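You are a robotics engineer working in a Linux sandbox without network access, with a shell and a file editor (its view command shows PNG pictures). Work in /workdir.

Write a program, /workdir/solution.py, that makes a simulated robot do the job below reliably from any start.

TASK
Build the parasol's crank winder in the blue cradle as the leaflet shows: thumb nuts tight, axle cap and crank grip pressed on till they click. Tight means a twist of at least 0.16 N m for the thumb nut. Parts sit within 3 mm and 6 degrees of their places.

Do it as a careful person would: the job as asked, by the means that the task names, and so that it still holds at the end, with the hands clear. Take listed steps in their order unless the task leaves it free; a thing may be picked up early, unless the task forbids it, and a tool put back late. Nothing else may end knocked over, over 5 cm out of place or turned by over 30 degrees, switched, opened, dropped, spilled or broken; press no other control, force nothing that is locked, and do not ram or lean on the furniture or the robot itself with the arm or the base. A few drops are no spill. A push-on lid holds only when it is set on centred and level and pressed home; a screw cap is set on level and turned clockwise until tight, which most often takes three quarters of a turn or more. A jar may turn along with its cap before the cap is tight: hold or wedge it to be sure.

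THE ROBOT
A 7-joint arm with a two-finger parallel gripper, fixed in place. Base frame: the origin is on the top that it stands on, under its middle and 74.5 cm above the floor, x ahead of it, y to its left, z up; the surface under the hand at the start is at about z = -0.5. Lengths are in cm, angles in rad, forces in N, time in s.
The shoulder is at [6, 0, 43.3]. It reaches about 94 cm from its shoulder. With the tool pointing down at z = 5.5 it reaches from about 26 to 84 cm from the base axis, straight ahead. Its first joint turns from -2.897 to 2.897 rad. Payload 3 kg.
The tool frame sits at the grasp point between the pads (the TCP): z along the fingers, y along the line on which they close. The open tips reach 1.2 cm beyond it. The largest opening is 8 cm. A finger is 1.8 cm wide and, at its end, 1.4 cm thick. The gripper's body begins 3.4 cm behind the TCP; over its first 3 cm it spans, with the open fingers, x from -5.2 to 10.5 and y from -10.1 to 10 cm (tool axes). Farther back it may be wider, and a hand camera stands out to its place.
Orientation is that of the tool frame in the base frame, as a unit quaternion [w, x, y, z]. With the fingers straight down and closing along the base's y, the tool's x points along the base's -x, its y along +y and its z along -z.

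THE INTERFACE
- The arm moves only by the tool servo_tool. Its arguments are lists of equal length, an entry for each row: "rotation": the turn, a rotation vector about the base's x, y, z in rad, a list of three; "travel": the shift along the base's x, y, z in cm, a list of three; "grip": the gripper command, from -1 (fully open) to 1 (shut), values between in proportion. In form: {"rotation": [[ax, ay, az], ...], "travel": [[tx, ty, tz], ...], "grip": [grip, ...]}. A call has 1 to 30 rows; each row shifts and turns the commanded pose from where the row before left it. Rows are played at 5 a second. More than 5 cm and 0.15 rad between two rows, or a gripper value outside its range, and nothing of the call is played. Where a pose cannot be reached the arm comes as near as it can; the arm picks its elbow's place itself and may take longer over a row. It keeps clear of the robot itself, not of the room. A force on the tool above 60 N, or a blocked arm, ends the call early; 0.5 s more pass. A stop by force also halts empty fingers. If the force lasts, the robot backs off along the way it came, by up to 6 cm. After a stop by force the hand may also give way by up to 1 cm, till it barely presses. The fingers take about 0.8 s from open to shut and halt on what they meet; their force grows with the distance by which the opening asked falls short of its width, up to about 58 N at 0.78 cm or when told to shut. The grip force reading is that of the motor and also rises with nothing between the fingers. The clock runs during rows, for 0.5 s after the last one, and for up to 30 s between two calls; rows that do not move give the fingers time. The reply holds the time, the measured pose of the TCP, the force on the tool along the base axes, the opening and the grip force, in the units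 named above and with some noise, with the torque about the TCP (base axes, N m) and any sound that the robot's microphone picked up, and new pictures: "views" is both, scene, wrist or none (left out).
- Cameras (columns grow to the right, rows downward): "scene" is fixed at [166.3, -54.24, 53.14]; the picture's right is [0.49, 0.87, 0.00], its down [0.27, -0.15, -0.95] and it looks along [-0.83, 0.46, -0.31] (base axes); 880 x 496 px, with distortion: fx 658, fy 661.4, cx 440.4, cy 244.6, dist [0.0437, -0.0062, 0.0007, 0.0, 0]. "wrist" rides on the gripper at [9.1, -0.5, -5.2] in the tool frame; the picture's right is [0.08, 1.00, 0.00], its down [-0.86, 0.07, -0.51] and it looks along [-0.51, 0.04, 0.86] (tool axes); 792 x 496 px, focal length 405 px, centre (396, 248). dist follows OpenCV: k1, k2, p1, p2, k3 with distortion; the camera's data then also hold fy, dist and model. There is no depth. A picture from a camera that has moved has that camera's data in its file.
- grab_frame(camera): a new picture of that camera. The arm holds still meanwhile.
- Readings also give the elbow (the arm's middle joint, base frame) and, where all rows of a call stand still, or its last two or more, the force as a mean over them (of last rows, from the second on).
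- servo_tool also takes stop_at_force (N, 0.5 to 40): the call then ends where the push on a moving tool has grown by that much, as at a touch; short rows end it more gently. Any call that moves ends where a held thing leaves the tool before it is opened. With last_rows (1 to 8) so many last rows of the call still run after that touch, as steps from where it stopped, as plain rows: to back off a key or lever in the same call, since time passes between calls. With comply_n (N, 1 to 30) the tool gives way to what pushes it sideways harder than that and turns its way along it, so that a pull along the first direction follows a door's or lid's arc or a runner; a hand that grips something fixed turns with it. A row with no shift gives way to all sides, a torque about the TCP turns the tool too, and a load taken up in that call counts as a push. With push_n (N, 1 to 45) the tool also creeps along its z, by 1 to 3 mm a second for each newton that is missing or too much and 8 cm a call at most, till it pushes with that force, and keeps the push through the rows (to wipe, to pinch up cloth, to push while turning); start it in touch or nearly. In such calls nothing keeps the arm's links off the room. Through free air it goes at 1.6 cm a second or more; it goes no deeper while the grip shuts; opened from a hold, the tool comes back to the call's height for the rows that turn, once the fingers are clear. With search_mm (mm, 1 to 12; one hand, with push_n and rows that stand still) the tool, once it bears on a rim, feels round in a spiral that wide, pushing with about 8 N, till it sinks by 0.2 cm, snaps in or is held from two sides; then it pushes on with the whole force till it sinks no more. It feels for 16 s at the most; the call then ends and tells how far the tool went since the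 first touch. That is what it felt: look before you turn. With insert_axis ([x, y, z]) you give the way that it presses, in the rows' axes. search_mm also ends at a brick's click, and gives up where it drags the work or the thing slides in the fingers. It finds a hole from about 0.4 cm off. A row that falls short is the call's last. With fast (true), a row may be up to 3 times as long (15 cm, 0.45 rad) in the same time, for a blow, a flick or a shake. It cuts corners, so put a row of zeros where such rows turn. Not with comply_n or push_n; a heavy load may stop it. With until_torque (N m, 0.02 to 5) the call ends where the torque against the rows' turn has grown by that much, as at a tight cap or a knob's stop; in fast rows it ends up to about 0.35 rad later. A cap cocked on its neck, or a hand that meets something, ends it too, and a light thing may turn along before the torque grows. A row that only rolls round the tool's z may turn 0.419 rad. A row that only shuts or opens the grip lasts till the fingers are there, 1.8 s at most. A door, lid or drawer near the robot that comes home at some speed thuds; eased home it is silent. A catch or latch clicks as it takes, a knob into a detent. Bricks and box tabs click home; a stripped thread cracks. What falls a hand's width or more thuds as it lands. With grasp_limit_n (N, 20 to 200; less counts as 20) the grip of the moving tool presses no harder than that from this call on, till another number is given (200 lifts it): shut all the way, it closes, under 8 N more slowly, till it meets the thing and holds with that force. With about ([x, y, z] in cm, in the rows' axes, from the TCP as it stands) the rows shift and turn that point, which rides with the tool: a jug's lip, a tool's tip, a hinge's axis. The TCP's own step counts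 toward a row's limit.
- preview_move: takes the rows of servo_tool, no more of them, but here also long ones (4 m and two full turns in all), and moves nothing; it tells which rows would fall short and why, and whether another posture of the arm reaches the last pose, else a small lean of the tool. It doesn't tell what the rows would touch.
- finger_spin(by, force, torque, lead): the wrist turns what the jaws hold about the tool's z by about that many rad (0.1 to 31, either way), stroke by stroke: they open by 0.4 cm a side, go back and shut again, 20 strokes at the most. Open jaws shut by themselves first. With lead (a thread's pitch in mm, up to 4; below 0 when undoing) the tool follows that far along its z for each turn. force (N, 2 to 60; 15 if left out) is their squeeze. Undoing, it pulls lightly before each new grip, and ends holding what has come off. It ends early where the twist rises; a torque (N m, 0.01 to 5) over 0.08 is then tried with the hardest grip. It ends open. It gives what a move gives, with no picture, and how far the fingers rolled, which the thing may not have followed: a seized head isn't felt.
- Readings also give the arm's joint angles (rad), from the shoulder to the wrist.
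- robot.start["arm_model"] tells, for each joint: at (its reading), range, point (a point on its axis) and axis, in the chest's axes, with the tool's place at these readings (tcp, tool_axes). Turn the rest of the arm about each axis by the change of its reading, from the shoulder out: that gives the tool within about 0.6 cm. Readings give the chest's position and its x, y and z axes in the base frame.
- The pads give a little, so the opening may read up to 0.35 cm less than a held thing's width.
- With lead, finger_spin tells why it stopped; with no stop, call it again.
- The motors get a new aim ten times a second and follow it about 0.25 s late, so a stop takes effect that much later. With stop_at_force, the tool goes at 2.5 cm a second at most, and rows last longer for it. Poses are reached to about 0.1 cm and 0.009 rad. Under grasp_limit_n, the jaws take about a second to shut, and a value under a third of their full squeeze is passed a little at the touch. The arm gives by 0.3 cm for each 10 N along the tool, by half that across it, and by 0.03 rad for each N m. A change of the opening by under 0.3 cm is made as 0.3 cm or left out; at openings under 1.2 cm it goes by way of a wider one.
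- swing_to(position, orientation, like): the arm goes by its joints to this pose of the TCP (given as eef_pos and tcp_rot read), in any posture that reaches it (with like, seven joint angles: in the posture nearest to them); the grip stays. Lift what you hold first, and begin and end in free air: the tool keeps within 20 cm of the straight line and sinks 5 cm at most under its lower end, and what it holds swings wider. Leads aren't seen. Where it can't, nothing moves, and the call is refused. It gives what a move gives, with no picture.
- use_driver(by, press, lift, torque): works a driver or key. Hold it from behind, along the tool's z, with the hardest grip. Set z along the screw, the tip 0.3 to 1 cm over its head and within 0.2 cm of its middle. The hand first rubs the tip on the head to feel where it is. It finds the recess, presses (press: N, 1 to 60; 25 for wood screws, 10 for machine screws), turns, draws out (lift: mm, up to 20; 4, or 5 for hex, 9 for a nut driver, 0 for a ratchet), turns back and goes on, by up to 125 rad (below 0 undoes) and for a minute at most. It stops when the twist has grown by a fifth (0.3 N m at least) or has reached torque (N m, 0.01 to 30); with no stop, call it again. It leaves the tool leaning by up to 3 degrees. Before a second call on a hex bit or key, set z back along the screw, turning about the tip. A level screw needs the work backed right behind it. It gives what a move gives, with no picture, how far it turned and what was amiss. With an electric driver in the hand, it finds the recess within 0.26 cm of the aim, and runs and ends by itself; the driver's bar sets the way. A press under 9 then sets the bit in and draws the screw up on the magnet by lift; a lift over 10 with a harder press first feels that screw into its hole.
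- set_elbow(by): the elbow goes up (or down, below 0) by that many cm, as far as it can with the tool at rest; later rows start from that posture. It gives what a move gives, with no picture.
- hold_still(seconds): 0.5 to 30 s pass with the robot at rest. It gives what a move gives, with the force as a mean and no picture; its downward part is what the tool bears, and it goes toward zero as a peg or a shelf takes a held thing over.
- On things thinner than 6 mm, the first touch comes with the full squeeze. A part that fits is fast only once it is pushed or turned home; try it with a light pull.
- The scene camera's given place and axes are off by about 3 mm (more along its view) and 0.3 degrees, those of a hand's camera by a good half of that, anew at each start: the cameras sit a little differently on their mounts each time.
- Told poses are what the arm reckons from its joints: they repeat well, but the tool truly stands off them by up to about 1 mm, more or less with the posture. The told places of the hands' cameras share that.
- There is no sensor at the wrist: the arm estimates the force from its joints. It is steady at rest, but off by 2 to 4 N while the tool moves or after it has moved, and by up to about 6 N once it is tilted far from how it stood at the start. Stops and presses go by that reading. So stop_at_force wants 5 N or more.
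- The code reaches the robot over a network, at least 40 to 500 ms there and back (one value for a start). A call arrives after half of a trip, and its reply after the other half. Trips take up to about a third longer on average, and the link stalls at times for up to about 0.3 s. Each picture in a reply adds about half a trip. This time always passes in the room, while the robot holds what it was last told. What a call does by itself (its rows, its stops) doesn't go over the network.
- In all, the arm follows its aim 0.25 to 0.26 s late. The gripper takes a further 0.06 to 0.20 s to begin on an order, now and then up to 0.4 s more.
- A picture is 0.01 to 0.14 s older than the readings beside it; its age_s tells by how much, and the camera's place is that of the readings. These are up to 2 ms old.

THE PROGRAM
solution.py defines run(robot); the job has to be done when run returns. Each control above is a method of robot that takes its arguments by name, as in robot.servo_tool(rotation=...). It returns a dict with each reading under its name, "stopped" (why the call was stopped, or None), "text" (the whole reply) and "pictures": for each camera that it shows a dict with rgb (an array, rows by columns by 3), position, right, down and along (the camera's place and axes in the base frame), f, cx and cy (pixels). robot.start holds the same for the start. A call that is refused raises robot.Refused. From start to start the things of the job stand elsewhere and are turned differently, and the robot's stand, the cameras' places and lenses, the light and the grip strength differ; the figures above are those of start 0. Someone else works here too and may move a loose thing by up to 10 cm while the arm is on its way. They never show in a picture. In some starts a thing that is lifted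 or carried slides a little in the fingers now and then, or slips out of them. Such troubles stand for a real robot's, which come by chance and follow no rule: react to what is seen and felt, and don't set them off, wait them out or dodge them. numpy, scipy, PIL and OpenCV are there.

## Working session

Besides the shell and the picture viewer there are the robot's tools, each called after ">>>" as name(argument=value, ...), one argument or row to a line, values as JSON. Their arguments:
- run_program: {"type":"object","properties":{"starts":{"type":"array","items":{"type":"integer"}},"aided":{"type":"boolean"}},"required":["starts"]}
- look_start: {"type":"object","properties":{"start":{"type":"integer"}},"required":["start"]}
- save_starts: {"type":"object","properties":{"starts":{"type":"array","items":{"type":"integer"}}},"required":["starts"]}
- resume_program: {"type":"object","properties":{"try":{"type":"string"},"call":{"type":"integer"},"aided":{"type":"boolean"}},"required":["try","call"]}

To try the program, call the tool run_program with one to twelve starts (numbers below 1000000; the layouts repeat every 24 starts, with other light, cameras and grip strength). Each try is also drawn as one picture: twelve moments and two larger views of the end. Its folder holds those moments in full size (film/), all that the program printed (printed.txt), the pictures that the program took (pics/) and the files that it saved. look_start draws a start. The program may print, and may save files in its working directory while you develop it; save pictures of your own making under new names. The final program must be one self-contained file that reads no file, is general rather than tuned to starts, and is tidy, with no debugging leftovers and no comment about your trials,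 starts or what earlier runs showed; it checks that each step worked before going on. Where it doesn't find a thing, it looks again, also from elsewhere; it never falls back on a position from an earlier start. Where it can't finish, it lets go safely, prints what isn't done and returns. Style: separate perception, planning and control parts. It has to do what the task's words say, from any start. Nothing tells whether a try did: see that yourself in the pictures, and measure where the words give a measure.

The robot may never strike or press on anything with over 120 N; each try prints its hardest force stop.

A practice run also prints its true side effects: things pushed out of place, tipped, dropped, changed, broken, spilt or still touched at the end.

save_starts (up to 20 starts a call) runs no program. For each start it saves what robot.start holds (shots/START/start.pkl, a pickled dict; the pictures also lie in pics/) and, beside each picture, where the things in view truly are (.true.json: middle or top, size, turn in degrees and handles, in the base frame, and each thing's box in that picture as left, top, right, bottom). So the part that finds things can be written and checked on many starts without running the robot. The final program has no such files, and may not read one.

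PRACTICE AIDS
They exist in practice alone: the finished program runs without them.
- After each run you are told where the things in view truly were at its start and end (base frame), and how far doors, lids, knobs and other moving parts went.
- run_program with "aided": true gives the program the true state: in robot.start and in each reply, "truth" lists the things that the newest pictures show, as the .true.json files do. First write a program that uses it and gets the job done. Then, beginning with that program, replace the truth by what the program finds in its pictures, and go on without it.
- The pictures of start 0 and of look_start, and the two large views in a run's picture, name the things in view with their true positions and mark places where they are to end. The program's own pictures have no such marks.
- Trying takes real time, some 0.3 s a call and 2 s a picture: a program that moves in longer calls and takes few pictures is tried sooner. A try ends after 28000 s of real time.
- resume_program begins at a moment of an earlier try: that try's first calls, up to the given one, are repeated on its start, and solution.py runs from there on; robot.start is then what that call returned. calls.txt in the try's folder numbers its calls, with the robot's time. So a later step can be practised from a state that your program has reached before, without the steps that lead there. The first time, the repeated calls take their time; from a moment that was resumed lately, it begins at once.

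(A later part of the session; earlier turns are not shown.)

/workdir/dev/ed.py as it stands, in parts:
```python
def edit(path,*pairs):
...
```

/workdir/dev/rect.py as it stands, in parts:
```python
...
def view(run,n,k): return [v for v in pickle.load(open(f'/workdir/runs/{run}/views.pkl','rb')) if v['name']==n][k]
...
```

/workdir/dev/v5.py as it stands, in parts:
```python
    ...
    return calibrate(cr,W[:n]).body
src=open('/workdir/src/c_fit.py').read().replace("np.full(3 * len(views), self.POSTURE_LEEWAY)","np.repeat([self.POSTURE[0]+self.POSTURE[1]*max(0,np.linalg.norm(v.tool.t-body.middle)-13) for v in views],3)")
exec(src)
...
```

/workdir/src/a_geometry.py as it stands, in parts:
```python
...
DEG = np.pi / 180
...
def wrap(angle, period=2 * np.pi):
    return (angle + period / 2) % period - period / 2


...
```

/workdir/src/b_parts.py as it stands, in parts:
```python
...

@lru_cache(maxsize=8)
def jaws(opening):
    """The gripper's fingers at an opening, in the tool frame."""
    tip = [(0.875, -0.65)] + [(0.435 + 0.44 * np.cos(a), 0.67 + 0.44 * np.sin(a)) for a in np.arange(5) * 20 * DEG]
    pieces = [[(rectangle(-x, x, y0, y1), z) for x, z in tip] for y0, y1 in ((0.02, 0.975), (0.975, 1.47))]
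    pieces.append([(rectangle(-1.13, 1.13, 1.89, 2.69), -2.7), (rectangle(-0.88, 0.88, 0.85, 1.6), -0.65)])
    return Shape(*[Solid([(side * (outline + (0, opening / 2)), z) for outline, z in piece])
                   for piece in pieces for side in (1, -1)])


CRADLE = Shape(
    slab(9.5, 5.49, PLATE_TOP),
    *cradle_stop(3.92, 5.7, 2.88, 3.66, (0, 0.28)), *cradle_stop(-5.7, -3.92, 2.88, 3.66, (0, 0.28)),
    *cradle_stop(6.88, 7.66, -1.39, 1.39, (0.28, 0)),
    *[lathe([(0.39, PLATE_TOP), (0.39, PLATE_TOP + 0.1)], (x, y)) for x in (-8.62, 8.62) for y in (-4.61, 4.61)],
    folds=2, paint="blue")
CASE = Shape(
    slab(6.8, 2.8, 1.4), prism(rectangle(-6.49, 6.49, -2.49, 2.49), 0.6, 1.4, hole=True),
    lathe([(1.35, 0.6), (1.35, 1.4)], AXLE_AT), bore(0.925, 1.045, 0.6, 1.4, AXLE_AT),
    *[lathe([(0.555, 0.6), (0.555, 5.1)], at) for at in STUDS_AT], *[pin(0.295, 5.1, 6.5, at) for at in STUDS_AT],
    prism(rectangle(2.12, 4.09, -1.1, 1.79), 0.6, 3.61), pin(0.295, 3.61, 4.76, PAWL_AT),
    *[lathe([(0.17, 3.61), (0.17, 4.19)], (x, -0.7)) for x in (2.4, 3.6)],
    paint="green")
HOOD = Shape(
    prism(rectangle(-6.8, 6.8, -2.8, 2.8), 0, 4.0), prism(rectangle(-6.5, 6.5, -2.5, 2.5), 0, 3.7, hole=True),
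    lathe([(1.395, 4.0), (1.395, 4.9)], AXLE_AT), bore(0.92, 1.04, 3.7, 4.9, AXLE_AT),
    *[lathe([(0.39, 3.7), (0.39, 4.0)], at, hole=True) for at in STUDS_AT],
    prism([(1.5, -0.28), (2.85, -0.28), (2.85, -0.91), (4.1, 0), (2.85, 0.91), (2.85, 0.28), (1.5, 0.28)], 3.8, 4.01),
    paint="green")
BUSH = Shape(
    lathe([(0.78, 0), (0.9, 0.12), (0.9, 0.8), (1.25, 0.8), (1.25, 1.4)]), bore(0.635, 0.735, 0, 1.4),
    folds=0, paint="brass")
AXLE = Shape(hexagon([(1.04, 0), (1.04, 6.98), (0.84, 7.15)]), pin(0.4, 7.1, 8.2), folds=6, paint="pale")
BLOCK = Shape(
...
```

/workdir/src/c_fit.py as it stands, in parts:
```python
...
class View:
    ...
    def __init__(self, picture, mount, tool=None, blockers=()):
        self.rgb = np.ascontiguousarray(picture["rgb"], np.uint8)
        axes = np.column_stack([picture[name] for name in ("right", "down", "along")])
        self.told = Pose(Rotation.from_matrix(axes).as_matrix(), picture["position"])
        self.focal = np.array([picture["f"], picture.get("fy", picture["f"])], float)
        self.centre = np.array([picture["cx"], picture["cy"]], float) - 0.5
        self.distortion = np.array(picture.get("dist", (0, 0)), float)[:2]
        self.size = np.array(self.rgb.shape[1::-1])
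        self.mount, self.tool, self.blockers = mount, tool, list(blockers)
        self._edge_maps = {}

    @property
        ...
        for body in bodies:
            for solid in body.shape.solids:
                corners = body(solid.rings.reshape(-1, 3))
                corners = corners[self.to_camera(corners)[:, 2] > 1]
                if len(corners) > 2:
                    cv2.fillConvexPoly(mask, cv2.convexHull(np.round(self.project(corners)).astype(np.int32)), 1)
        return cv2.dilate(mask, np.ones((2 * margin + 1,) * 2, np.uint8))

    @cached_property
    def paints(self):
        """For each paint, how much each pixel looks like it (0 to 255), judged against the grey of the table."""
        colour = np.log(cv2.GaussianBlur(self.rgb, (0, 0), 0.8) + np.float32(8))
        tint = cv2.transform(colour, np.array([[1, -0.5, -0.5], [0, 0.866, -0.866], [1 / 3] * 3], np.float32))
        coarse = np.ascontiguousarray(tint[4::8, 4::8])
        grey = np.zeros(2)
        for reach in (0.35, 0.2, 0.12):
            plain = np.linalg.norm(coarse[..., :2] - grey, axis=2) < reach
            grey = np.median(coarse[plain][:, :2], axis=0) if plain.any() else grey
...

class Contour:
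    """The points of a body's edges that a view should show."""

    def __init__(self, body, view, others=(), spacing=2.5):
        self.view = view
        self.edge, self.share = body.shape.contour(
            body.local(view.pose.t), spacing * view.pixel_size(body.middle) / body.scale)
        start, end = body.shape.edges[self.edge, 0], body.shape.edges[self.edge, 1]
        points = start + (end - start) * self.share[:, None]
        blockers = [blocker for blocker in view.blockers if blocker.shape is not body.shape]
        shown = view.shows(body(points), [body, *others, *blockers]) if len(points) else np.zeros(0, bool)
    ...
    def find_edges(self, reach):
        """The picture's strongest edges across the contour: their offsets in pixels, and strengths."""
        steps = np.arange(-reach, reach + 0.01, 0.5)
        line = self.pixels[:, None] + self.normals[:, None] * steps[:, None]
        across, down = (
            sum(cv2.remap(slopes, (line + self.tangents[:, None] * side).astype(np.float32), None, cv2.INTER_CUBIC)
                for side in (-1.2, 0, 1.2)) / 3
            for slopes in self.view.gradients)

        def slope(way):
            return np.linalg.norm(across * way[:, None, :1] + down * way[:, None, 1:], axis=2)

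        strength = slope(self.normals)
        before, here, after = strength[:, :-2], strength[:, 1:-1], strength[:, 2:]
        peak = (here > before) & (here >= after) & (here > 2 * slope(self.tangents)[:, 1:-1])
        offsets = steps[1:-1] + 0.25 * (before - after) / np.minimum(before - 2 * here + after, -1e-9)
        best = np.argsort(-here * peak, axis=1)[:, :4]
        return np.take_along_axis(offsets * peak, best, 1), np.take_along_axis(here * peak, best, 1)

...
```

```bash
cd /workdir && cat src/e_plan.py dev/dbg.py dev/rec.py
```

```text
# ======================================================================================
# Planning: reach, clearance and routes
# ======================================================================================

SLIDE = 1.0  # extra room under a carried part, which may slide down in the fingers


class Trouble(Exception):
    """A step did not work out."""


def pointing_down(yaw):
    """The tool's axes with the fingers down and the camera on the side given by `yaw`."""
    return np.c_[heading(yaw), np.cross(-UP, heading(yaw)), -UP]


class Kinematics:
    """The arm's reach, with its elbow up."""

    def __init__(self, start):
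        model = start["arm_model"]
        points = np.array(model["point"])
        self.shoulder = points[0] + start["chest position"]
        self.upper, self.fore = np.linalg.norm(points[3] - points[1]), np.linalg.norm(points[4] - points[3])
        self.hand = abs((model["tcp"] - points[5]) @ model["axis"][6])
        self.offset = np.linalg.norm(np.cross(model["tcp"] - points[5], model["axis"][6]))
        self.crook = angle_between(points[4] - points[3], model["axis"][4])
        self.range = np.array(model["range"])
        self.mid_turn = np.pi - self.range[6].mean()

    def polar(self, point):
        x, y = np.asarray(point)[:2] - self.shoulder[:2]
        return np.arctan2(y, x), np.hypot(x, y)

    def solve(self, poses):
        """For each tool pose: its slack to the nearest limit (1 is ample, below 0 out of reach), the places
        that the wrist may swing to as the arm picks its posture, and the elbow."""
        axes, tcp = np.array([p.R for p in poses]), np.array([p.t for p in poses])
        along = axes[:, :, 2]
        flange = tcp - self.hand * along - self.shoulder
        hinge = unit(np.cross(UP, flange))
        for _ in range(4):
            out = unit(np.cross(along, hinge))
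            wrist = flange - self.offset * out
            radial, span = unit(wrist * (1, 1, 0)), np.linalg.norm(wrist, axis=1)
            lateral = np.cross(UP, radial)
            opening = (self.upper ** 2 + span ** 2 - self.fore ** 2) / (2 * self.upper * span)
            pitch = np.arccos(wrist[:, 2] / span) - np.arccos(np.clip(opening, -1, 1))
            elbow = self.upper * (radial * np.sin(pitch)[:, None] + UP * np.cos(pitch)[:, None])
            dip = np.arctan2(((wrist - elbow) * radial).sum(1), (wrist - elbow)[:, 2]) + self.crook
            forearm = radial * np.sin(dip)[:, None] + UP * np.cos(dip)[:, None]
            hinge = np.cross(forearm, along)
            hinge = unit(hinge * np.sign((hinge * lateral).sum(1))[:, None] + 0.02 * lateral)
        twist = np.arccos(np.clip((hinge * lateral).sum(1), -1, 1))
        bend = np.arctan2((np.cross(forearm, along) * hinge).sum(1), (forearm * along).sum(1))
        roll = np.arctan2((axes[:, :, 1] * out).sum(1), -(axes[:, :, 0] * out).sum(1))
        slack = np.min([
            (self.upper + self.fore - 0.15 - span) / 3,
            (span - 23) / 3,
            (bend - self.range[5, 0] - 0.05) / 0.3,
            np.maximum((1.35 - twist) / 0.3, 0.5 - np.abs(bend)),
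            (np.ptp(self.range[6]) / 2 - 0.1 - np.abs(wrap(roll - self.range[6].mean()))) / 0.4,
            (self.range[0, 1] - 0.1 - np.abs(np.arctan2(wrist[:, 1], wrist[:, 0]))) / 0.3], axis=0)
        swing = np.interp(bend, (-0.5, 0, 1), (2.0, 1.0, 0.25))[:, None, None] * np.linspace(-1, 1, 5)[:, None]
        outs = out[:, None] * np.cos(swing) + np.cross(along, out)[:, None] * np.sin(swing)
        return np.minimum(slack, 1), flange[:, None] - self.offset * outs + self.shoulder, elbow + self.shoulder

    def unroll(self, pose):
        """A tool pose as bearing, radius, height, turn and two leans, which the joints can blend."""
        bearing, radius = self.polar(pose.t)
        lean = turn_between(-UP, pose.axis)
        side = rotation(-lean) @ pose.R[:, 0]
        turn = self.mid_turn + wrap(np.arctan2(side[1], side[0]) - bearing - self.mid_turn)
        return np.array([bearing, radius, pose.t[2], turn, *(rotation(-UP * bearing) @ lean)[:2]])

    def roll_up(self, values):
        bearing, radius, z, turn = values[:4]
        lean = rotation(UP * bearing) @ (*values[4:], 0)
        return Pose(rotation(lean) @ pointing_down(bearing + turn), [*(self.shoulder + radius * heading(bearing))[:2], z])

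    def blend(self, stops, stride=3.0):
        """Closely spaced poses along the stops (as given by unroll)."""
        poses = []
        for a, b in zip(stops, stops[1:]):
            bearing, radius, z, turn = np.abs(b - a)[:4]
            travel = np.linalg.norm([bearing * max(a[1], b[1]), radius, z])
            count = int(max(travel / stride, (bearing + turn + np.linalg.norm((b - a)[4:])) / 0.13)) + 1
            if not poses or np.abs(b - a).max() > 1e-3:
                poses += [self.roll_up(a + (b - a) * k / count) for k in range(1, count + 1)]
        return poses


def skin(x0, x1, y0, y1, z0, z1, step):
    """Points all over a box's faces."""
    marks = [np.linspace(a, b, int(np.ceil((b - a) / step)) + 1) for a, b in ((x0, x1), (y0, y1), (z0, z1))]
    grid = np.stack(np.meshgrid(*marks, indexing="ij"), -1)
    outer = np.ones(grid.shape[:3], bool)
    outer[1:-1, 1:-1, :-1] = False
    return grid[outer]


HAND_POINTS = np.concatenate([
    skin(-2.1, 2.1, -10.1, 10.1, -4.0, -3.4, 0.6), skin(-2.8, 2.8, -10.2, 10.2, -10.5, -6.0, 1.5),
    skin(-5.2, -3.0, -1.9, 1.9, -8.0, -4.4, 0.7), skin(2.5, 7.5, -1.0, 1.0, -7.0, -6.5, 0.7),
    skin(6.6, 11.4, -2.2, 2.2, -8.0, -4.4, 0.8), [(*xy, z) for xy in ring(5.0, 16) for z in (-12, -16, -21, -27)],
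    [(*xy, -11.5) for xy in ring(8.5, 24)]])
FINGER_POINTS = np.concatenate([
    skin(-0.5, 0.5, 0, 1.4, 1.0, 1.17, 0.35), skin(-0.88, 0.88, 0, 1.45, -0.6, 0.85, 0.4),
    skin(-1.0, 1.0, 1.2, 2.1, -1.6, -1.5, 0.45), skin(-1.1, 1.1, 1.3, 2.7, -3.4, -2.5, 0.5)])


def hand_points(opening):
    finger = FINGER_POINTS + (0, opening / 2, 0)
    return np.concatenate([HAND_POINTS, finger, finger * (1, -1, 1)])


class Relief:
    """A height map of what stands on the table, to keep the hand clear of it."""

    CELL = 0.125
    CORNER = np.array([-70.0, -112.0])
    SIZE = (1440, 1792)
    MARGINS = (0.125, 0.25, 0.5, 1.0, 2.0)
    PLATFORM = Shape(prism(rectangle(-21, 15.6, -14, 21.5), 0, 10.5))
    WALL = Shape(prism(rectangle(-150, 150, 21, 150), 0, 200))

    def __init__(self, table, bodies):
        self.table = table
        heights = np.zeros(self.SIZE, np.int16)
        walls = [Body(self.WALL, b.pose, b.scale) for b in bodies if b.shape is LEAFLET]
        slabs = [body(solid.rings[k:k + 2]).reshape(-1, 3)
                 for body in [*bodies, *walls, Body(self.PLATFORM, Pose())]
                 for solid in body.shape.solids if not solid.hole for k in range(len(solid.rings) - 1)]
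        for slab in sorted(slabs, key=lambda s: s[:, 2].max()):
            corners = np.round(((slab[:, :2] - self.CORNER) / self.CELL - 0.5) * 8).astype(np.int32)
            cv2.fillConvexPoly(heights, cv2.convexHull(corners[:, ::-1].copy()),
                               int(100 * (slab[:, 2].max() - table)), shift=3)
        self.layers = []
        for margin in self.MARGINS:
            disc = cv2.getStructuringElement(cv2.MORPH_ELLIPSE, (2 * round(margin / self.CELL) + 1,) * 2)
            self.layers.append(cv2.dilate(heights, disc))

    def _cells(self, points):
        cells = np.clip(((points[..., :2] - self.CORNER) / self.CELL).astype(int), 0, np.array(self.SIZE) - 1)
        return cells[..., 0] * self.SIZE[1] + cells[..., 1]

    def beneath(self, points):
        """How high the things near each point stand above the table."""
        return self.layers[-1].take(self._cells(points)) / 100

    def clearance(self, points):
        """The margin that each set of points keeps to the things (0 where it touches them or the table)."""
        cells, above = self._cells(points), 100 * (points[..., 2] - self.table)
        kept = np.zeros(points.shape[:-2])
        for margin, layer in zip(self.MARGINS, self.layers):
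            ground = layer.take(cells)
            kept[(above > np.where(ground > 0, ground + 100 * (margin - self.MARGINS[0]), 5)).all(-1)] = margin
        return kept


class Planner:
    """Chooses poses and routes that the arm reaches without touching anything."""

    def __init__(self, start):
        self.kinematics = Kinematics(start)

    def assess(self, poses, relief, points, least_slack=0.0):
        """For each tool pose, the arm's slack and the clearance of `points` (tool frame) and of the arm."""
        slack, wrists, elbow = self.kinematics.solve(poses)
        clearance = np.zeros(len(poses))
        girth = np.r_[np.c_[ring(6.0, 8), np.zeros(8)], np.c_[ring(4.5, 8), np.full(8, -4.5)], [-6.0 * UP]]
        for k in np.flatnonzero(slack >= least_slack):
            forearm = (np.r_[wrists[k], 0.75 * wrists[k] + 0.25 * elbow[k]][:, None] + girth).reshape(-1, 3)
            if np.r_[poses[k](HAND_POINTS), forearm][:, 2].min() > relief.table + 0.4:
                clearance[k] = relief.clearance(np.r_[poses[k](points), forearm])
        return slack, clearance

    def routes(self, start, goal, relief, points):
        """Ways from one tool pose to another, up, across and down: lowest first, and last those that strain the joints."""
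        kinematics, strained = self.kinematics, []
        a, b = kinematics.unroll(start), kinematics.unroll(goal)
        at_ends = [min(relief.clearance(pose(points)), 0.125) for pose in (start, goal)]
        if flat_distance(start.t, goal.t) < 15:
            direct = kinematics.blend([a, b])
            if self.assess(direct, relief, points)[1].min() >= 1 and relief.clearance(start(points)) >= 1:
                yield direct
        for rise, tucked in itertools.product((0, 3, 6, 10, 15, 21, 28, 36), (False, True)):
            climbs = []
            for end in (a, b):
                over = np.r_[end[:2], max(min(a[2], b[2]) + rise, end[2]), end[3:]]
                climbs.append([end, np.r_[end[:2], min(over[2], end[2] + 4), end[3:]], over])
                if tucked:
                    over[1], over[4:] = np.clip(over[1], 34, 68), 0
                    over[3] = np.clip(over[3], kinematics.mid_turn - 2, kinematics.mid_turn + 2)
            legs = [kinematics.blend(stops) for stops in (climbs[0], [climbs[0][-1], climbs[1][-1]], climbs[1][::-1])]
            if all(self.assess(leg, relief, points, -np.inf)[1].min() >= need
                   for leg, need in zip(legs, (at_ends[0], 2, at_ends[1]))):
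                route = [pose for leg in legs for pose in leg]
                slack = kinematics.solve(route)[0].min()
                if slack > -0.05:
                    yield route
                else:
                    strained.append((rise / 20 - slack, route))
        yield from (route for _, route in sorted(strained, key=lambda pair: pair[0]))

    def low_routes(self, start, goal, relief, points, load):
        """Ways to carry a load (points in the tool frame), best first: low, and over bare table where that can be."""
        kinematics, found = self.kinematics, []
        a, b = kinematics.unroll(start), kinematics.unroll(goal)
        for via in [(start.t + goal.t) / 2, *ring(11, 12, goal.t[:2])]:
            c = np.r_[kinematics.polar(via), b[2:]]
            c[3:] -= (b - a)[3:] * np.clip(1 - flat_distance(start.t, via) / 10, 0, 0.5)
            poses = kinematics.blend([stop * (1, 1, 0, 1, 1, 1) for stop in (a, a, c, b)], stride=1.5)
            swept = np.array([pose(points) for pose in poses])
            carried = np.array([pose(load) for pose in poses])
            below = relief.beneath(carried).max(1)
            heights = np.maximum((relief.beneath(swept) - swept[..., 2]).max(1),
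                                 below + SLIDE * (below > 0) - carried[..., 2].min(1))
            heights = ndimage.maximum_filter(heights + 1.2, 3)
            poses = [pose.shifted(UP * (relief.table + height)) for pose, height in zip(poses, heights)]
            found.append((np.sum(heights + 2 * below + 4 * (below > 0)), [start, *poses, goal]))
        for _, poses in sorted(found, key=lambda pair: pair[0]):
            route = kinematics.blend([kinematics.unroll(pose) for pose in poses], stride=2.0)
            clearance = self.assess(route, relief, points, least_slack=-1)[1]
            if clearance[np.argmax(clearance > 0):].min() > 0:
                yield route

    def viewpoints(self, target, distance, camera, relief, points, side=None, avoid=(), lowest=0.0, slant=32 * DEG):
        """Tool poses, best first, that show a point from about a distance and from a side (a yaw)."""
        bearing = self.kinematics.polar(target)[0]
        poses, costs = [], []
        for turn, lean, off_axis, stretch in itertools.product(
                np.arange(70, 381, 15) * DEG, np.array([0, 15, 30, -15]) * DEG,
                np.array([12, 22, 32, 42]) * DEG, (1, 1.2, 1.5, 1.9, 2.5)):
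            axes = rotation(-heading(bearing + np.pi / 2) * lean) @ pointing_down(bearing + turn)
            sight = axes @ (-np.sin(off_axis), 0, np.cos(off_axis))
            pose = Pose(axes, target - sight * distance * stretch - axes @ camera.t)
            if pose.t[2] < relief.table + lowest:
                continue
            cost = 3 * abs(lean) + 2 * abs(angle_between(sight, -UP) - slant) + 3 * np.log(stretch)
            cost += 0 if side is None else 0.5 * abs(wrap(bearing + turn - side))
            cost += sum(4 * max(0, 40 * DEG - angle_between(sight, target - eye)) for eye in avoid)
            poses.append(pose), costs.append(cost)
        for k in np.argsort(costs):
            slack, clearance = self.assess([poses[k]], relief, points)
            if slack[0] > 0.25 and clearance[0] >= 2:
                yield poses[k]

    def tour(self, points, sample, relief, hull, start):
        """A few tool poses, in a short order, whose pictures between them show the points of the table."""
        kinematics = self.kinematics
        bearings = [kinematics.polar(point)[0] for point in points]
        poses = [kinematics.roll_up([bearing, radius, relief.table + 22, turn * DEG, 0, 0])
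                 for bearing in np.linspace(min(bearings, default=0), max(bearings, default=0), 14)
                 for radius in range(30, 75, 7) for turn in (90, 135, 180, 225, 270, 360)]
        slack, clearance = self.assess(poses, relief, hull)
        poses = list(itertools.compress(poses, (slack > 0.3) & (clearance >= 2)))
        as_seen = [(sample.tool @ pose.inv)(points) for pose in poses]
        covers = np.array([sample.shows(seen, sample.blockers) & sample.frames(sample.project(seen), 25)
                           & (np.linalg.norm(seen - sample.pose.t, axis=1) < 44) for seen in as_seen])
        need, chosen = np.ones(len(points)), []
        while poses and len(chosen) < 12 and (covers @ need).max() >= 5:
            best = np.argmax(covers @ need)
            chosen.append(poses[best])
            need[covers[best]] = np.where(need[covers[best]] == 1, 0.25, 0)
        ordered = [start]
        while chosen:
            here = kinematics.unroll(ordered[-1])
            chosen.sort(key=lambda pose: np.abs(kinematics.unroll(pose) - here)[:4] @ (40, 1, 1, 25))
            ordered.append(chosen.pop(0))
        return ordered[1:]
def _f(x): return '%.2f'%x if isinstance(x,(float,np.floating)) else ' '.join(map(_f,x)) if isinstance(x,tuple) else str(x)
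def note(*a): print('[%d p%d]'%(REC.n,REC.np),*map(_f,a))
def pp(p): return '%s r%s'%(p.t.round(2),(rotation_vector(p.R)/DEG).round(1))
SHAPES=dict(CASE=CASE,HOOD=HOOD,BLOCK=BLOCK,BUSH=BUSH,CAP=CAP,PAWL=PAWL,SPOOL=SPOOL,GRIP=GRIP,NUT=NUT,RATCHET=RATCHET,CRANK=CRANK,AXLE=AXLE,CRADLE=CRADLE,LEAFLET=LEAFLET)
def nm(s): return [k for k,v in SHAPES.items() if v is s][0]
def dump(job):
    e=lambda b:(nm(b.shape),rotation_vector(b.pose.R).tolist(),b.pose.t.tolist(),float(b.scale)); s=job.scene; a=job.arm
    st=dict(cradle=e(s.cradle),leaflet=e(s.leaflet),loose=[e(b) for b in s.loose],built=[e(b) for b in s.built],held=a.held and e(a.held),width=float(a.width),mount=(rotation_vector(a.mount.error.R).tolist(),a.mount.error.t.tolist()),aim=(rotation_vector(a.aim.R).tolist(),a.aim.t.tolist()),places=np.array(job.places).tolist(),last=None if job.last_seen is None else job.last_seen.tolist())
    n=len(REC.calls)-1+globals().get('BASE',0); open('state_%d.txt'%n,'w').write(repr(st)); return 'STATE %d'%n
if 'STATE' in globals():
    def _restore(job,st=STATE):
        d=lambda e:Body(SHAPES[e[0]],Pose(rotation(e[1]),e[2]),e[3]); s=job.scene; a=job.arm
        s.cradle,s.leaflet,s.loose,s.built=d(st['cradle']),d(st['leaflet']),[d(e) for e in st['loose']],[d(e) for e in st['built']]
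        a.held=st['held'] and d(st['held']); a.width=st['width']; a.mount.error=Pose(rotation(st['mount'][0]),st['mount'][1]); a.aim=Pose(rotation(st['aim'][0]),st['aim'][1])
        job.places=list(np.array(st['places'])); job.last_seen=st['last'] and np.array(st['last']); return True
    Builder.survey=_restore
# ---- development recorder ----
import pickle as _pk, time as _tm, sys as _sys, traceback as _tb
class _Rec:
    def __init__(s,robot):
        s._r=robot; s.start=robot.start; s.Refused=robot.Refused; s.calls=[('start',{},s._strip(robot.start))]; s.f=open('calls_log.txt','w'); s.truth=robot.start.get('truth'); s.n=0; s.np=0
    def _strip(s,r):
        r=dict(r); r['pictures']={k:{**p,'rgb':cv2.imencode('.png',p['rgb'],[cv2.IMWRITE_PNG_COMPRESSION,1])[1]} for k,p in (r.get('pictures') or {}).items()}; return r
    def __getattr__(s,name):
        fn=getattr(s._r,name)
        def call(**kw):
            r=fn(**kw); s.calls.append((name,kw,s._strip(r))); s.truth=r.get('truth') or s.truth
            if name=='grab_frame': s.np+=1
            if 'eef_pos' in r:
                s.n+=1
                opt={k:v for k,v in kw.items() if k not in('travel','rotation','grip')}
                extra=[l for l in r['text'].split('\n') if l.split(':')[0] not in ('time','eef_pos','tcp_rot','contact_force','mean force','wrist_torque','opening','gripper_force','joint angles','elbow','chest position','chest axes',"joints allow a turn about the tool's z of")]
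                print(s.n,name[:6],r['time'],np.sum(kw['travel'],0).round(2).tolist() if 'travel' in kw else '',opt or '','->',r['eef_pos'],'F',r.get('mean force',r['contact_force']),'Tz',r['wrist_torque'][2],'op',r['opening'],r['gripper_force'],*extra,file=s.f,flush=True)
            elif name=='preview_move' and 'short' in r['text']: print('  preview',r['text'],file=s.f,flush=True)
            elif name=='grab_frame': print('  pic',s.np,kw['camera'],file=s.f,flush=True)
            return r
        return call
_run=run
def run(robot):
    global REC
    REC=_Rec(robot); keep=_sys.stdout; _sys.stdout=open('log.txt','w',buffering=1); t0=_tm.time(); c0=_tm.process_time()
    np.set_printoptions(suppress=True,precision=3,linewidth=200)
    try: _run(REC)
    except BaseException: _tb.print_exc(file=_sys.stdout)
    print('real %.0f cpu %.0f pics %d'%(_tm.time()-t0,_tm.process_time()-c0,REC.np))
    _sys.stdout=keep
    _pk.dump(REC.calls,open('calls.pkl','wb'))
    print(''.join(open('log.txt').readlines()[-2:])[-250:])
```

```bash
cd /workdir && ls runs | tail -15 && sed -n 1,40p src/a_geometry.py && R=$(ls -d runs/043_start17*) && sed -n 14,60p $R/log.txt | cut -c1-220
```

```text
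040_start12
041_start12
042_start12
043_start0
043_start133
043_start15
043_start16
043_start17
043_start18
043_start19
043_start20
043_start21
043_start22
043_start23
043_start5
"""Builds the parasol's crank winder in the blue cradle, step by step as the leaflet shows.

The file has five parts: geometry and part drawings, perception, planning, control, and the job.
Lengths are in cm, angles in rad, forces in N.
"""
import contextlib
import itertools
from functools import cached_property, lru_cache

import cv2
import numpy as np
from scipy import ndimage
from scipy.spatial import ConvexHull
from scipy.spatial.transform import Rotation

# ======================================================================================
# Geometry
# ======================================================================================

DEG = np.pi / 180
X_AXIS, Y_AXIS, UP = np.eye(3)


def unit(v):
    v = np.asarray(v, float)
    return v / np.maximum(np.linalg.norm(v, axis=-1, keepdims=True), 1e-12)


def wrap(angle, period=2 * np.pi):
    return (angle + period / 2) % period - period / 2


def rotation(vector):
    return Rotation.from_rotvec(np.array(vector, float)).as_matrix()


def rotation_vector(matrix):
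    return Rotation.from_matrix(matrix).as_rotvec()


[25 p20] search Search RATCHET 0.48 [42.22 35.22  0.03] r[-0.  -0.1 48.5]
[25 p20] search Search CRANK 0.40 [18.16 16.15  0.04] r[ -0.    0.1 -29.7]
[25 p20] search Search AXLE 1
[25 p20] ===== case STATE 63
[25 p20] measure
[25 p20] forget CASE
case: it is not where it was seen
[25 p20] ===== case STATE 63
[28 p22] search Search CASE None
[34 p26] search FallenSearch CASE None
[56 p38] search Search CASE None
case: it was not found
[56 p38] ===== case STATE 129
[62 p40] guide 0.03 0.08 [0.28 0.07 0.59] r[ 0.6 -0.2  1.2]
[65 p43] search Search CASE 0.53 [53.27 61.81 -0.05] r[  0.1   0.  174.1]
[67 p45] measure 0.66 0.66 moved [-0.2  -0.22  0.04] tilt 0.08 low -0.00
[67 p45] direct [ 0.66 -0.    1.4 ] r[180.  -0.   0.] tilt 0.08 [31.36 34.53  0.74] r[  -0.    -0.  -104.8]
[72 p46] closed 5.25 want 5.30 [-0.02  0.06 -0.04] r[-0.1 -0.2  0.2]
case: it slipped out of the fingers
[74 p46] ===== case STATE 166
[77 p46] down [0.05 0.05 1.21]
[82 p48] measure 0.64 0.64 moved [-2.79 -0.16 -1.18] tilt 0.17 low 0.01
[82 p48] direct [ 0.66 -0.    1.4 ] r[-180.   -0.    0.] tilt 0.17 [31.36 34.53  0.74] r[  -0.    -0.  -104.8]
[88 p49] closed 5.25 want 5.30 [0.02 0.02 0.02] r[ 0.  -0.3  0. ]
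[89 p50] held 0.52 1182 [0.04 0.01 0.03] r[-0.2  0.3  0.1]
[89 p50]   host CRADLE 0.59 661 [-0.01  0.   -0.03] r[-0.  0.  0.]
[95 p50] lowered [-0.04  0.02  0.02] drop 0.00 False
[99 p52]   host CRADLE 0.75 1484 [0.03 0.   0.01] r[-0. -0.  0.]
[99 p52] check 0.60 0.60 [-0.03 -0.06  0.07] r[-0.   0.   0.1] free 0.60 [-0.04 -0.06  0.07] r[-0.1  0.1  0.1]
[99 p52] ===== lower bush STATE 206
[101 p54] measure 0.66 0.66 moved [ 0.01 -0.01 -0.03] tilt 0.06 low 0.05
[101 p54] direct [-0.    0.    2.11] r[-142.8 -109.6   -0. ] tilt 0.06 [31.45 35.12  1.36] r[  0.    0.  165.3]
[107 p55] closed 2.18 want 2.37 [ 0.02  0.02 -0.02] r[-0.1  0.  -0.2]
[110 p56] held 0.64 218 [ 0.05  0.04 -0.02] r[-0.  -0.1  0.1]
[110 p56]   host CASE 0.54 1288 [-0.02 -0.01  0.02] r[-0.  0. -0.]
[116 p56] lowered [ 0.07  0.02 -0.03] drop 0.00 False
[126 p56] push 6.00 0.10 [-1.3 -1.2] False
[127 p56] push 13.40 0.00 [-0.9 -2.1] False
[128 p56] push 24.80 0.01 [-3.  -5.2] False
[129 p56] press [-0.02 -0.01  0.21] True
[132 p58]   host CASE 0.55 3292 [ 0.03  0.05 -0.06] r[ 0.   0.  -0.1]
[132 p58] check 0.52 0.52 [-0.05  0.02  0.03] r[-0.  0. -0.] free 0.56 [-0.09  0.    0.03] r[-1.   1.5  0.7]
[132 p58] ===== axle STATE 254
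[134 p60] measure 0.41 0.48 moved [ 0.01  0.   -0.03] tilt 0.26 low 0.44
[134 p60] direct [ 0.   -0.    5.56] r[  46.6 -173.9   -0. ] tilt 0.26 [31.49 35.1   1.32] r[ 0.   0.  15.2]
[138 p61] closed 0.93 want 0.98 [0.03 0.06 0.11] r[ 0.2 -0.1 -0.1]
[140 p62] held 0.55 296 [ 0.09 -0.03 -0.02] r[-0.1 -1.  -0.9]
```

```bash
cd /workdir && R=$(ls -d runs/043_start17*) && sed -n 30,75p $R/calls_log.txt | cut -c1-330; cat dev/off.py; cat dev/ed.py
```

```text
  pic 14 wrist
17 servo_ 71.3 [-10.74, 11.99, 0.0]  -> [23.61, 62.58, 21.83] F [0.0, 0.7, -0.5] Tz 0.01 op 7.99 0.0
  pic 15 wrist
18 servo_ 75.9 [17.59, 0.22, 0.0]  -> [41.29, 62.85, 21.89] F [-1.0, 0.7, -2.0] Tz 0.04 op 7.99 0.1
  pic 16 wrist
19 servo_ 80.4 [8.96, -15.14, 0.0]  -> [50.23, 47.67, 21.88] F [0.8, 0.5, -0.3] Tz -0.05 op 7.99 0.2
20 set_el 82.6  {'by': 30} -> [50.23, 47.65, 21.93] F [0.5, 0.8, -1.8] Tz -0.05 op 7.99 0.1 out of reach, approached as far as the arm can: row 1
  pic 17 wrist
21 servo_ 116.3 [-4.76, -5.13, 0.0]  -> [45.46, 42.64, 21.9] F [1.0, 0.6, -0.4] Tz 0.04 op 7.99 0.1
  pic 18 wrist
22 servo_ 123.3 [-21.34, -10.24, 0.0]  -> [24.14, 32.29, 21.88] F [0.6, 0.3, -0.8] Tz -0.1 op 7.99 0.0
  pic 19 wrist
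23 servo_ 130.7 [16.5, -45.3, 0.0]  -> [40.65, -13.03, 21.87] F [0.9, 0.2, 0.2] Tz 0.06 op 7.99 0.0
24 set_el 138.0  {'by': 30} -> [40.62, -12.99, 21.87] F [0.4, 0.8, 0.3] Tz 0.05 op 7.99 0.0 out of reach, approached as far as the arm can: row 1
25 swing_ 145.5  {'position': [40.63611673154195, -13.029633434020717, 21.86495987661018], 'orientation': [0.0, -0.5690243732724447, 0.8223206568133269, 0.0], 'like': [-0.3601584537824708, -0.05421589533028516, 0.0, 2.822, 0.0, 0.3752641177720948, -1.5707963267948966]} -> [40.63, -13.01, 21.87] F [-0.5, 0.7, 0.2] Tz -0.01 op 7.9
  pic 20 wrist
  pic 21 wrist
26 servo_ 187.9 [0.37, 50.13, 2.11]  -> [41.01, 37.12, 23.96] F [0.2, 1.2, -0.1] Tz 0.02 op 7.99 0.1
27 servo_ 189.1 [0.0, 0.0, -2.0]  -> [40.96, 37.03, 21.95] F [-0.4, 0.3, -0.6] Tz -0.03 op 7.99 0.1
28 set_el 191.3  {'by': 30} -> [40.99, 37.05, 21.97] F [0.5, 0.7, -1.1] Tz -0.03 op 7.99 0.1 out of reach, approached as far as the arm can: row 1
  pic 22 wrist
29 servo_ 196.5 [-11.06, -4.42, -7.79]  -> [29.9, 32.58, 14.19] F [0.9, 1.3, -0.5] Tz 0.1 op 7.99 0.1
  pic 23 wrist
30 servo_ 201.5 [3.26, 0.42, 0.0]  -> [33.27, 33.08, 14.18] F [-1.0, 0.5, -0.4] Tz 0.01 op 7.99 0.1
  pic 24 wrist
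31 servo_ 206.8 [-0.42, 3.26, 0.0]  -> [32.79, 36.29, 14.14] F [-0.2, 0.1, -0.3] Tz -0.05 op 7.99 0.0
32 set_el 208.3  {'by': 30} -> [32.79, 36.28, 14.15] F [0.1, -1.2, -0.4] Tz -0.03 op 7.99 0.1 out of reach, approached as far as the arm can: row 1
  pic 25 wrist
33 servo_ 217.1 [-2.58, -0.31, 0.0]  -> [30.11, 36.0, 14.18] F [1.4, 0.5, -0.4] Tz -0.03 op 7.99 0.1
34 servo_ 219.8 [-0.68, -0.11, 0.0]  -> [29.51, 35.99, 14.19] F [0.5, 1.0, -0.2] Tz 0.03 op 7.99 0.1
  pic 26 wrist
35 servo_ 225.7 [-6.39, -3.14, 7.79]  -> [23.09, 32.81, 22.01] F [0.3, 0.3, -1.2] Tz -0.02 op 7.99 0.0
36 set_el 227.0  {'by': 30} -> [23.1, 32.83, 22.0] F [0.2, 0.4, -0.4] Tz -0.01 op 7.99 0.1 out of reach, approached as far as the arm can: row 1
37 swing_ 229.2  {'position': [23.123504138695573, 32.81438958576808, 21.9844648607799], 'orientation': [0.0, 0.23811223830404232, 0.9712376444361283, 0.0], 'like': [1.0899528860211736, -0.060539042014770304, 0.0, 2.826, 0.0, 0.3697516684398912, 1.5707963267948966]} -> [23.11, 32.81, 21.96] F [0.7, -0.5, -0.4] Tz 0.07 op 7.99 0.
  pic 27 wrist
38 servo_ 234.7 [31.69, 10.14, 0.02]  -> [54.85, 42.97, 21.99] F [-1.4, 0.8, -0.1] Tz -0.04 op 7.99 0.1
  pic 28 wrist
39 servo_ 239.3 [-15.49, 20.89, 0.0]  -> [39.28, 63.9, 22.0] F [1.3, 1.6, -0.2] Tz 0.1 op 7.99 0.0
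  pic 29 wrist
40 servo_ 242.9 [-6.48, -12.41, 0.0]  -> [32.84, 51.44, 21.94] F [0.8, 0.7, -0.5] Tz -0.04 op 7.99 0.0
  pic 30 wrist
41 servo_ 247.7 [-18.74, 20.12, 0.0]  -> [14.09, 71.56, 21.94] F [0.0, 0.6, -0.5] Tz 0.03 op 7.99 0.1
  pic 31 wrist
42 servo_ 252.9 [-3.93, -34.78, 0.0]  -> [10.15, 36.7, 21.96] F [1.1, 0.2, 0.2] Tz 0.04 op 7.99 0.1
43 set_el 254.3  {'by': 30} -> [10.14, 36.73, 21.96] F [1.2, 0.3, 0.2] Tz 0.05 op 7.99 0.1 out of reach, approached as far as the arm can: row 1
44 swing_ 256.7  {'position': [10.167796395816703, 36.77564604533604, 21.9844648607799], 'orientation': [0.0, 0.9008796872538389, -0.43406887597871563, 0.0], 'like': [1.4581855960008632, -0.05686207902217827, 0.0, 2.822, 0.0, 0.37782396700781246, -0.7853981633974483]} -> [10.21, 36.78, 21.97] F [1.2, 2.3, -0.1] Tz 0.01 op 7.99 0
from lib import *
SHAPES=dict(CASE=CASE,HOOD=HOOD,BLOCK=BLOCK,BUSH=BUSH,CAP=CAP,PAWL=PAWL,SPOOL=SPOOL,GRIP=GRIP,NUT=NUT,RATCHET=RATCHET,CRANK=CRANK,AXLE=AXLE,CRADLE=CRADLE,LEAFLET=LEAFLET)
def nm(b): return [k for k,v in SHAPES.items() if v is b.shape][0]
def pp(p): return '%s r%s'%(p.t.round(3),(rotation_vector(p.R)/DEG).round(1))
def state(run,n):
    st=eval(open(f'/workdir/runs/{run}/state_{n}.txt').read()); s=Scene(); d=lambda e:Body(SHAPES[e[0]],Pose(rotation(e[1]),e[2]),e[3])
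    s.cradle,s.leaflet,s.loose,s.built=d(st['cradle']),d(st['leaflet']),[d(e) for e in st['loose']],[d(e) for e in st['built']]
    m=Mount(); m.error=Pose(rotation(st['mount'][0]),st['mount'][1]); return s,m,st['held'] and d(st['held'])
def edit(path,*pairs):
    path=path if path[0]=='/' else '/workdir/'+path; s=open(path).read()
    for a,b in pairs:
        if isinstance(a,tuple):
            i=s.index(a[0]); j=s.index(a[1],i) if a[1] else len(s); s=s[:i]+b+s[j:]
        else:
            assert s.count(a)==1,(path,a,s.count(a)); s=s.replace(a,b)
    open(path,'w').write(s)
```

```bash
cd /workdir/dev && cat lib.py && cat > /tmp/e1.py <<'EOF'
from ed import edit
edit('src/c_fit.py',
("""        self._edge_maps = {}
""",""),
(("    @cached_property\n    def gradients(self):","\n\nclass Contour:"),'''    @lru_cache(maxsize=8)
    def gradients(self):
        """Colour slopes along columns and rows, in units of the picture's grain."""
        mix = np.array([[0.33, 0.45, 0.22], [0.5, -0.5, 0], [0.22, 0.22, -0.44]], np.float32)
        image = cv2.GaussianBlur(cv2.transform(np.log(self.rgb + np.float32(30)), mix), (0, 0), 0.8)
        across = cv2.Scharr(image, cv2.CV_32F, 1, 0) / 32
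        down = cv2.Scharr(image, cv2.CV_32F, 0, 1) / 32
        grain = max(1.5 * float(np.median(np.linalg.norm(across[::3, ::3], axis=2))), 0.002)
        return across / grain, down / grain

    @cached_property
    def edges(self):
        """For each pixel, how sure it is that it lies on an edge, and that edge's direction (both 0 to 255)."""
        across, down = self.gradients()
        xx, xy, yy = (cv2.GaussianBlur(np.einsum("ijk,ijk->ij", a, b), (0, 0), 0.7)
                      for a, b in ((across, across), (across, down), (down, down)))
        strength = np.sqrt(np.sqrt((xx - yy) ** 2 + 4 * xy ** 2))
        ridge = np.maximum(strength - cv2.blur(strength, (9, 9)) * 0.7, 0)
        sure = 255 * ridge ** 2 / (ridge ** 2 + 2.0 ** 2)
        direction = np.round(np.arctan2(2 * xy, xx - yy) / (2 * np.pi) * 256).astype(int)
        return np.round(sure).astype(np.uint8), direction.astype(np.uint8)

    @lru_cache(maxsize=16)
    def edge_maps(self, slack):
        """For each direction, how sure an edge lies within `slack` pixels (0 to 255)."""
        (sure, direction), maps = self.edges, []
        disc = cv2.getStructuringElement(cv2.MORPH_ELLIPSE, (2 * slack + 1,) * 2)
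        for k in range(self.DIRECTIONS):
            off = wrap((np.arange(256) / 256 - k / self.DIRECTIONS) * np.pi, np.pi)
            layer = sure * cv2.LUT(direction, np.exp(-0.5 * (off / (15 * DEG)) ** 2).astype(np.float32))
            maps.append(cv2.GaussianBlur(cv2.dilate(layer.astype(np.uint8), disc), (0, 0), 0.5 * slack + 0.2))
        return np.array(maps)
'''),
("for slopes in self.view.gradients)","for slopes in self.view.gradients())"),
)
edit('src/e_plan.py',
("""        for rise, tucked in itertools.product((0, 3, 6, 10, 15, 21, 28, 36), (False, True)):
""","""        rises = (0, 3, 6, 10, 15, 21, 28, 36)
        for rise, tucked in [*itertools.product(rises, (None, 68)), *itertools.product(rises[3:], [42])]:
"""),
("np.clip(over[1], 34, 68), 0","np.clip(over[1], 34, tucked), 0"))
EOF
cp /tmp/e1.py e_tmp.py && python3 e_tmp.py && grep -n "gradients" ../src/*.py *.py | head -20
```

```text
import glob as _g, sys, pickle, json, time
for _f in sorted(_g.glob('/workdir/src/*.py')):
    exec(compile(open(_f).read(),_f,'exec'))
sys.path.insert(0,'/workdir/dev')
from mont import mont
np.set_printoptions(suppress=True,precision=3,linewidth=200)
def overlay(view,bodies,size=400,others=(),zoom=1.15,centre=None,half=None,flip=True,dots=True):
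    b=bodies[0]; c=view.project(b.middle if centre is None else centre); h=half or max(20,b.radius/view.pixel_size(b.middle)*zoom)
    k=size/(2*h); M=np.array([[k,0,size/2-k*c[0]],[0,k,size/2-k*c[1]]])
    im=cv2.warpAffine(view.rgb[...,::-1],M,(size,size),flags=cv2.INTER_CUBIC); im=(255*(im/255.)**0.7).astype(np.uint8)
    for b in bodies if dots else []:
        ct=Contour(b,view,[o for o in [*bodies,*others] if o is not b],spacing=max(1.5,5/k))
        if len(ct)==0: continue
        off,w=ct.match(3,0.6)
        for p,ww in zip(ct.pixels@M[:,:2].T+M[:,2],w):
            cv2.circle(im,tuple(np.round(p*16).astype(int)),12,(0,255,255) if ww>0.4 else (255,0,255),-1,cv2.LINE_AA,4)
    return np.ascontiguousarray(im[::-1,::-1]) if flip else im
def label(im,t): cv2.putText(im,t,(3,14),0,0.45,(255,255,255),1,cv2.LINE_AA); return im
def shot(s):
    d=pickle.load(open(f'/workdir/shots/{s}/start.pkl','rb'))
    t=json.load(open(f'/workdir/shots/{s}/pics/000_scene.true.json'))['things']; return d,t
def calls(run):
    L=pickle.load(open(f'/workdir/runs/{run}/calls.pkl','rb'))
    return L
def views_of(run,mount=None,pick=None):
    """wrist views (and scene views) of a recorded run"""
    mount=mount or Mount(); W=[]; S=[]; n=0
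    for name,kw,r in calls(run):
        if 'eef_pos' in r:
            q=r['tcp_rot']; T=Pose(Rotation.from_quat([*q[1:],q[0]]).as_matrix(),r['eef_pos']); op=r['opening']
        if name!='grab_frame': continue
        n+=1
        if pick is not None and n not in pick: continue
        p=dict(r['pictures'][kw['camera']]); p['rgb']=cv2.imdecode(p['rgb'],1)
        if kw['camera']=='wrist':
            v=View(p,mount,T,[Body(jaws(round(op,1)),T)]); W.append(v)
        else: v=View(p,Mount()); S.append(v)
        v.truth=r.get('truth'); v.n=n
    return W,S
../src/c_fit.py:105:    def gradients(self):
../src/c_fit.py:117:        across, down = self.gradients()
../src/c_fit.py:164:            for slopes in self.view.gradients())
e_tmp.py:5:(("    @cached_property\n    def gradients(self):","\n\nclass Contour:"),'''    @lru_cache(maxsize=8)
e_tmp.py:6:    def gradients(self):
e_tmp.py:18:        across, down = self.gradients()
e_tmp.py:38:("for slopes in self.view.gradients)","for slopes in self.view.gradients())"),
```

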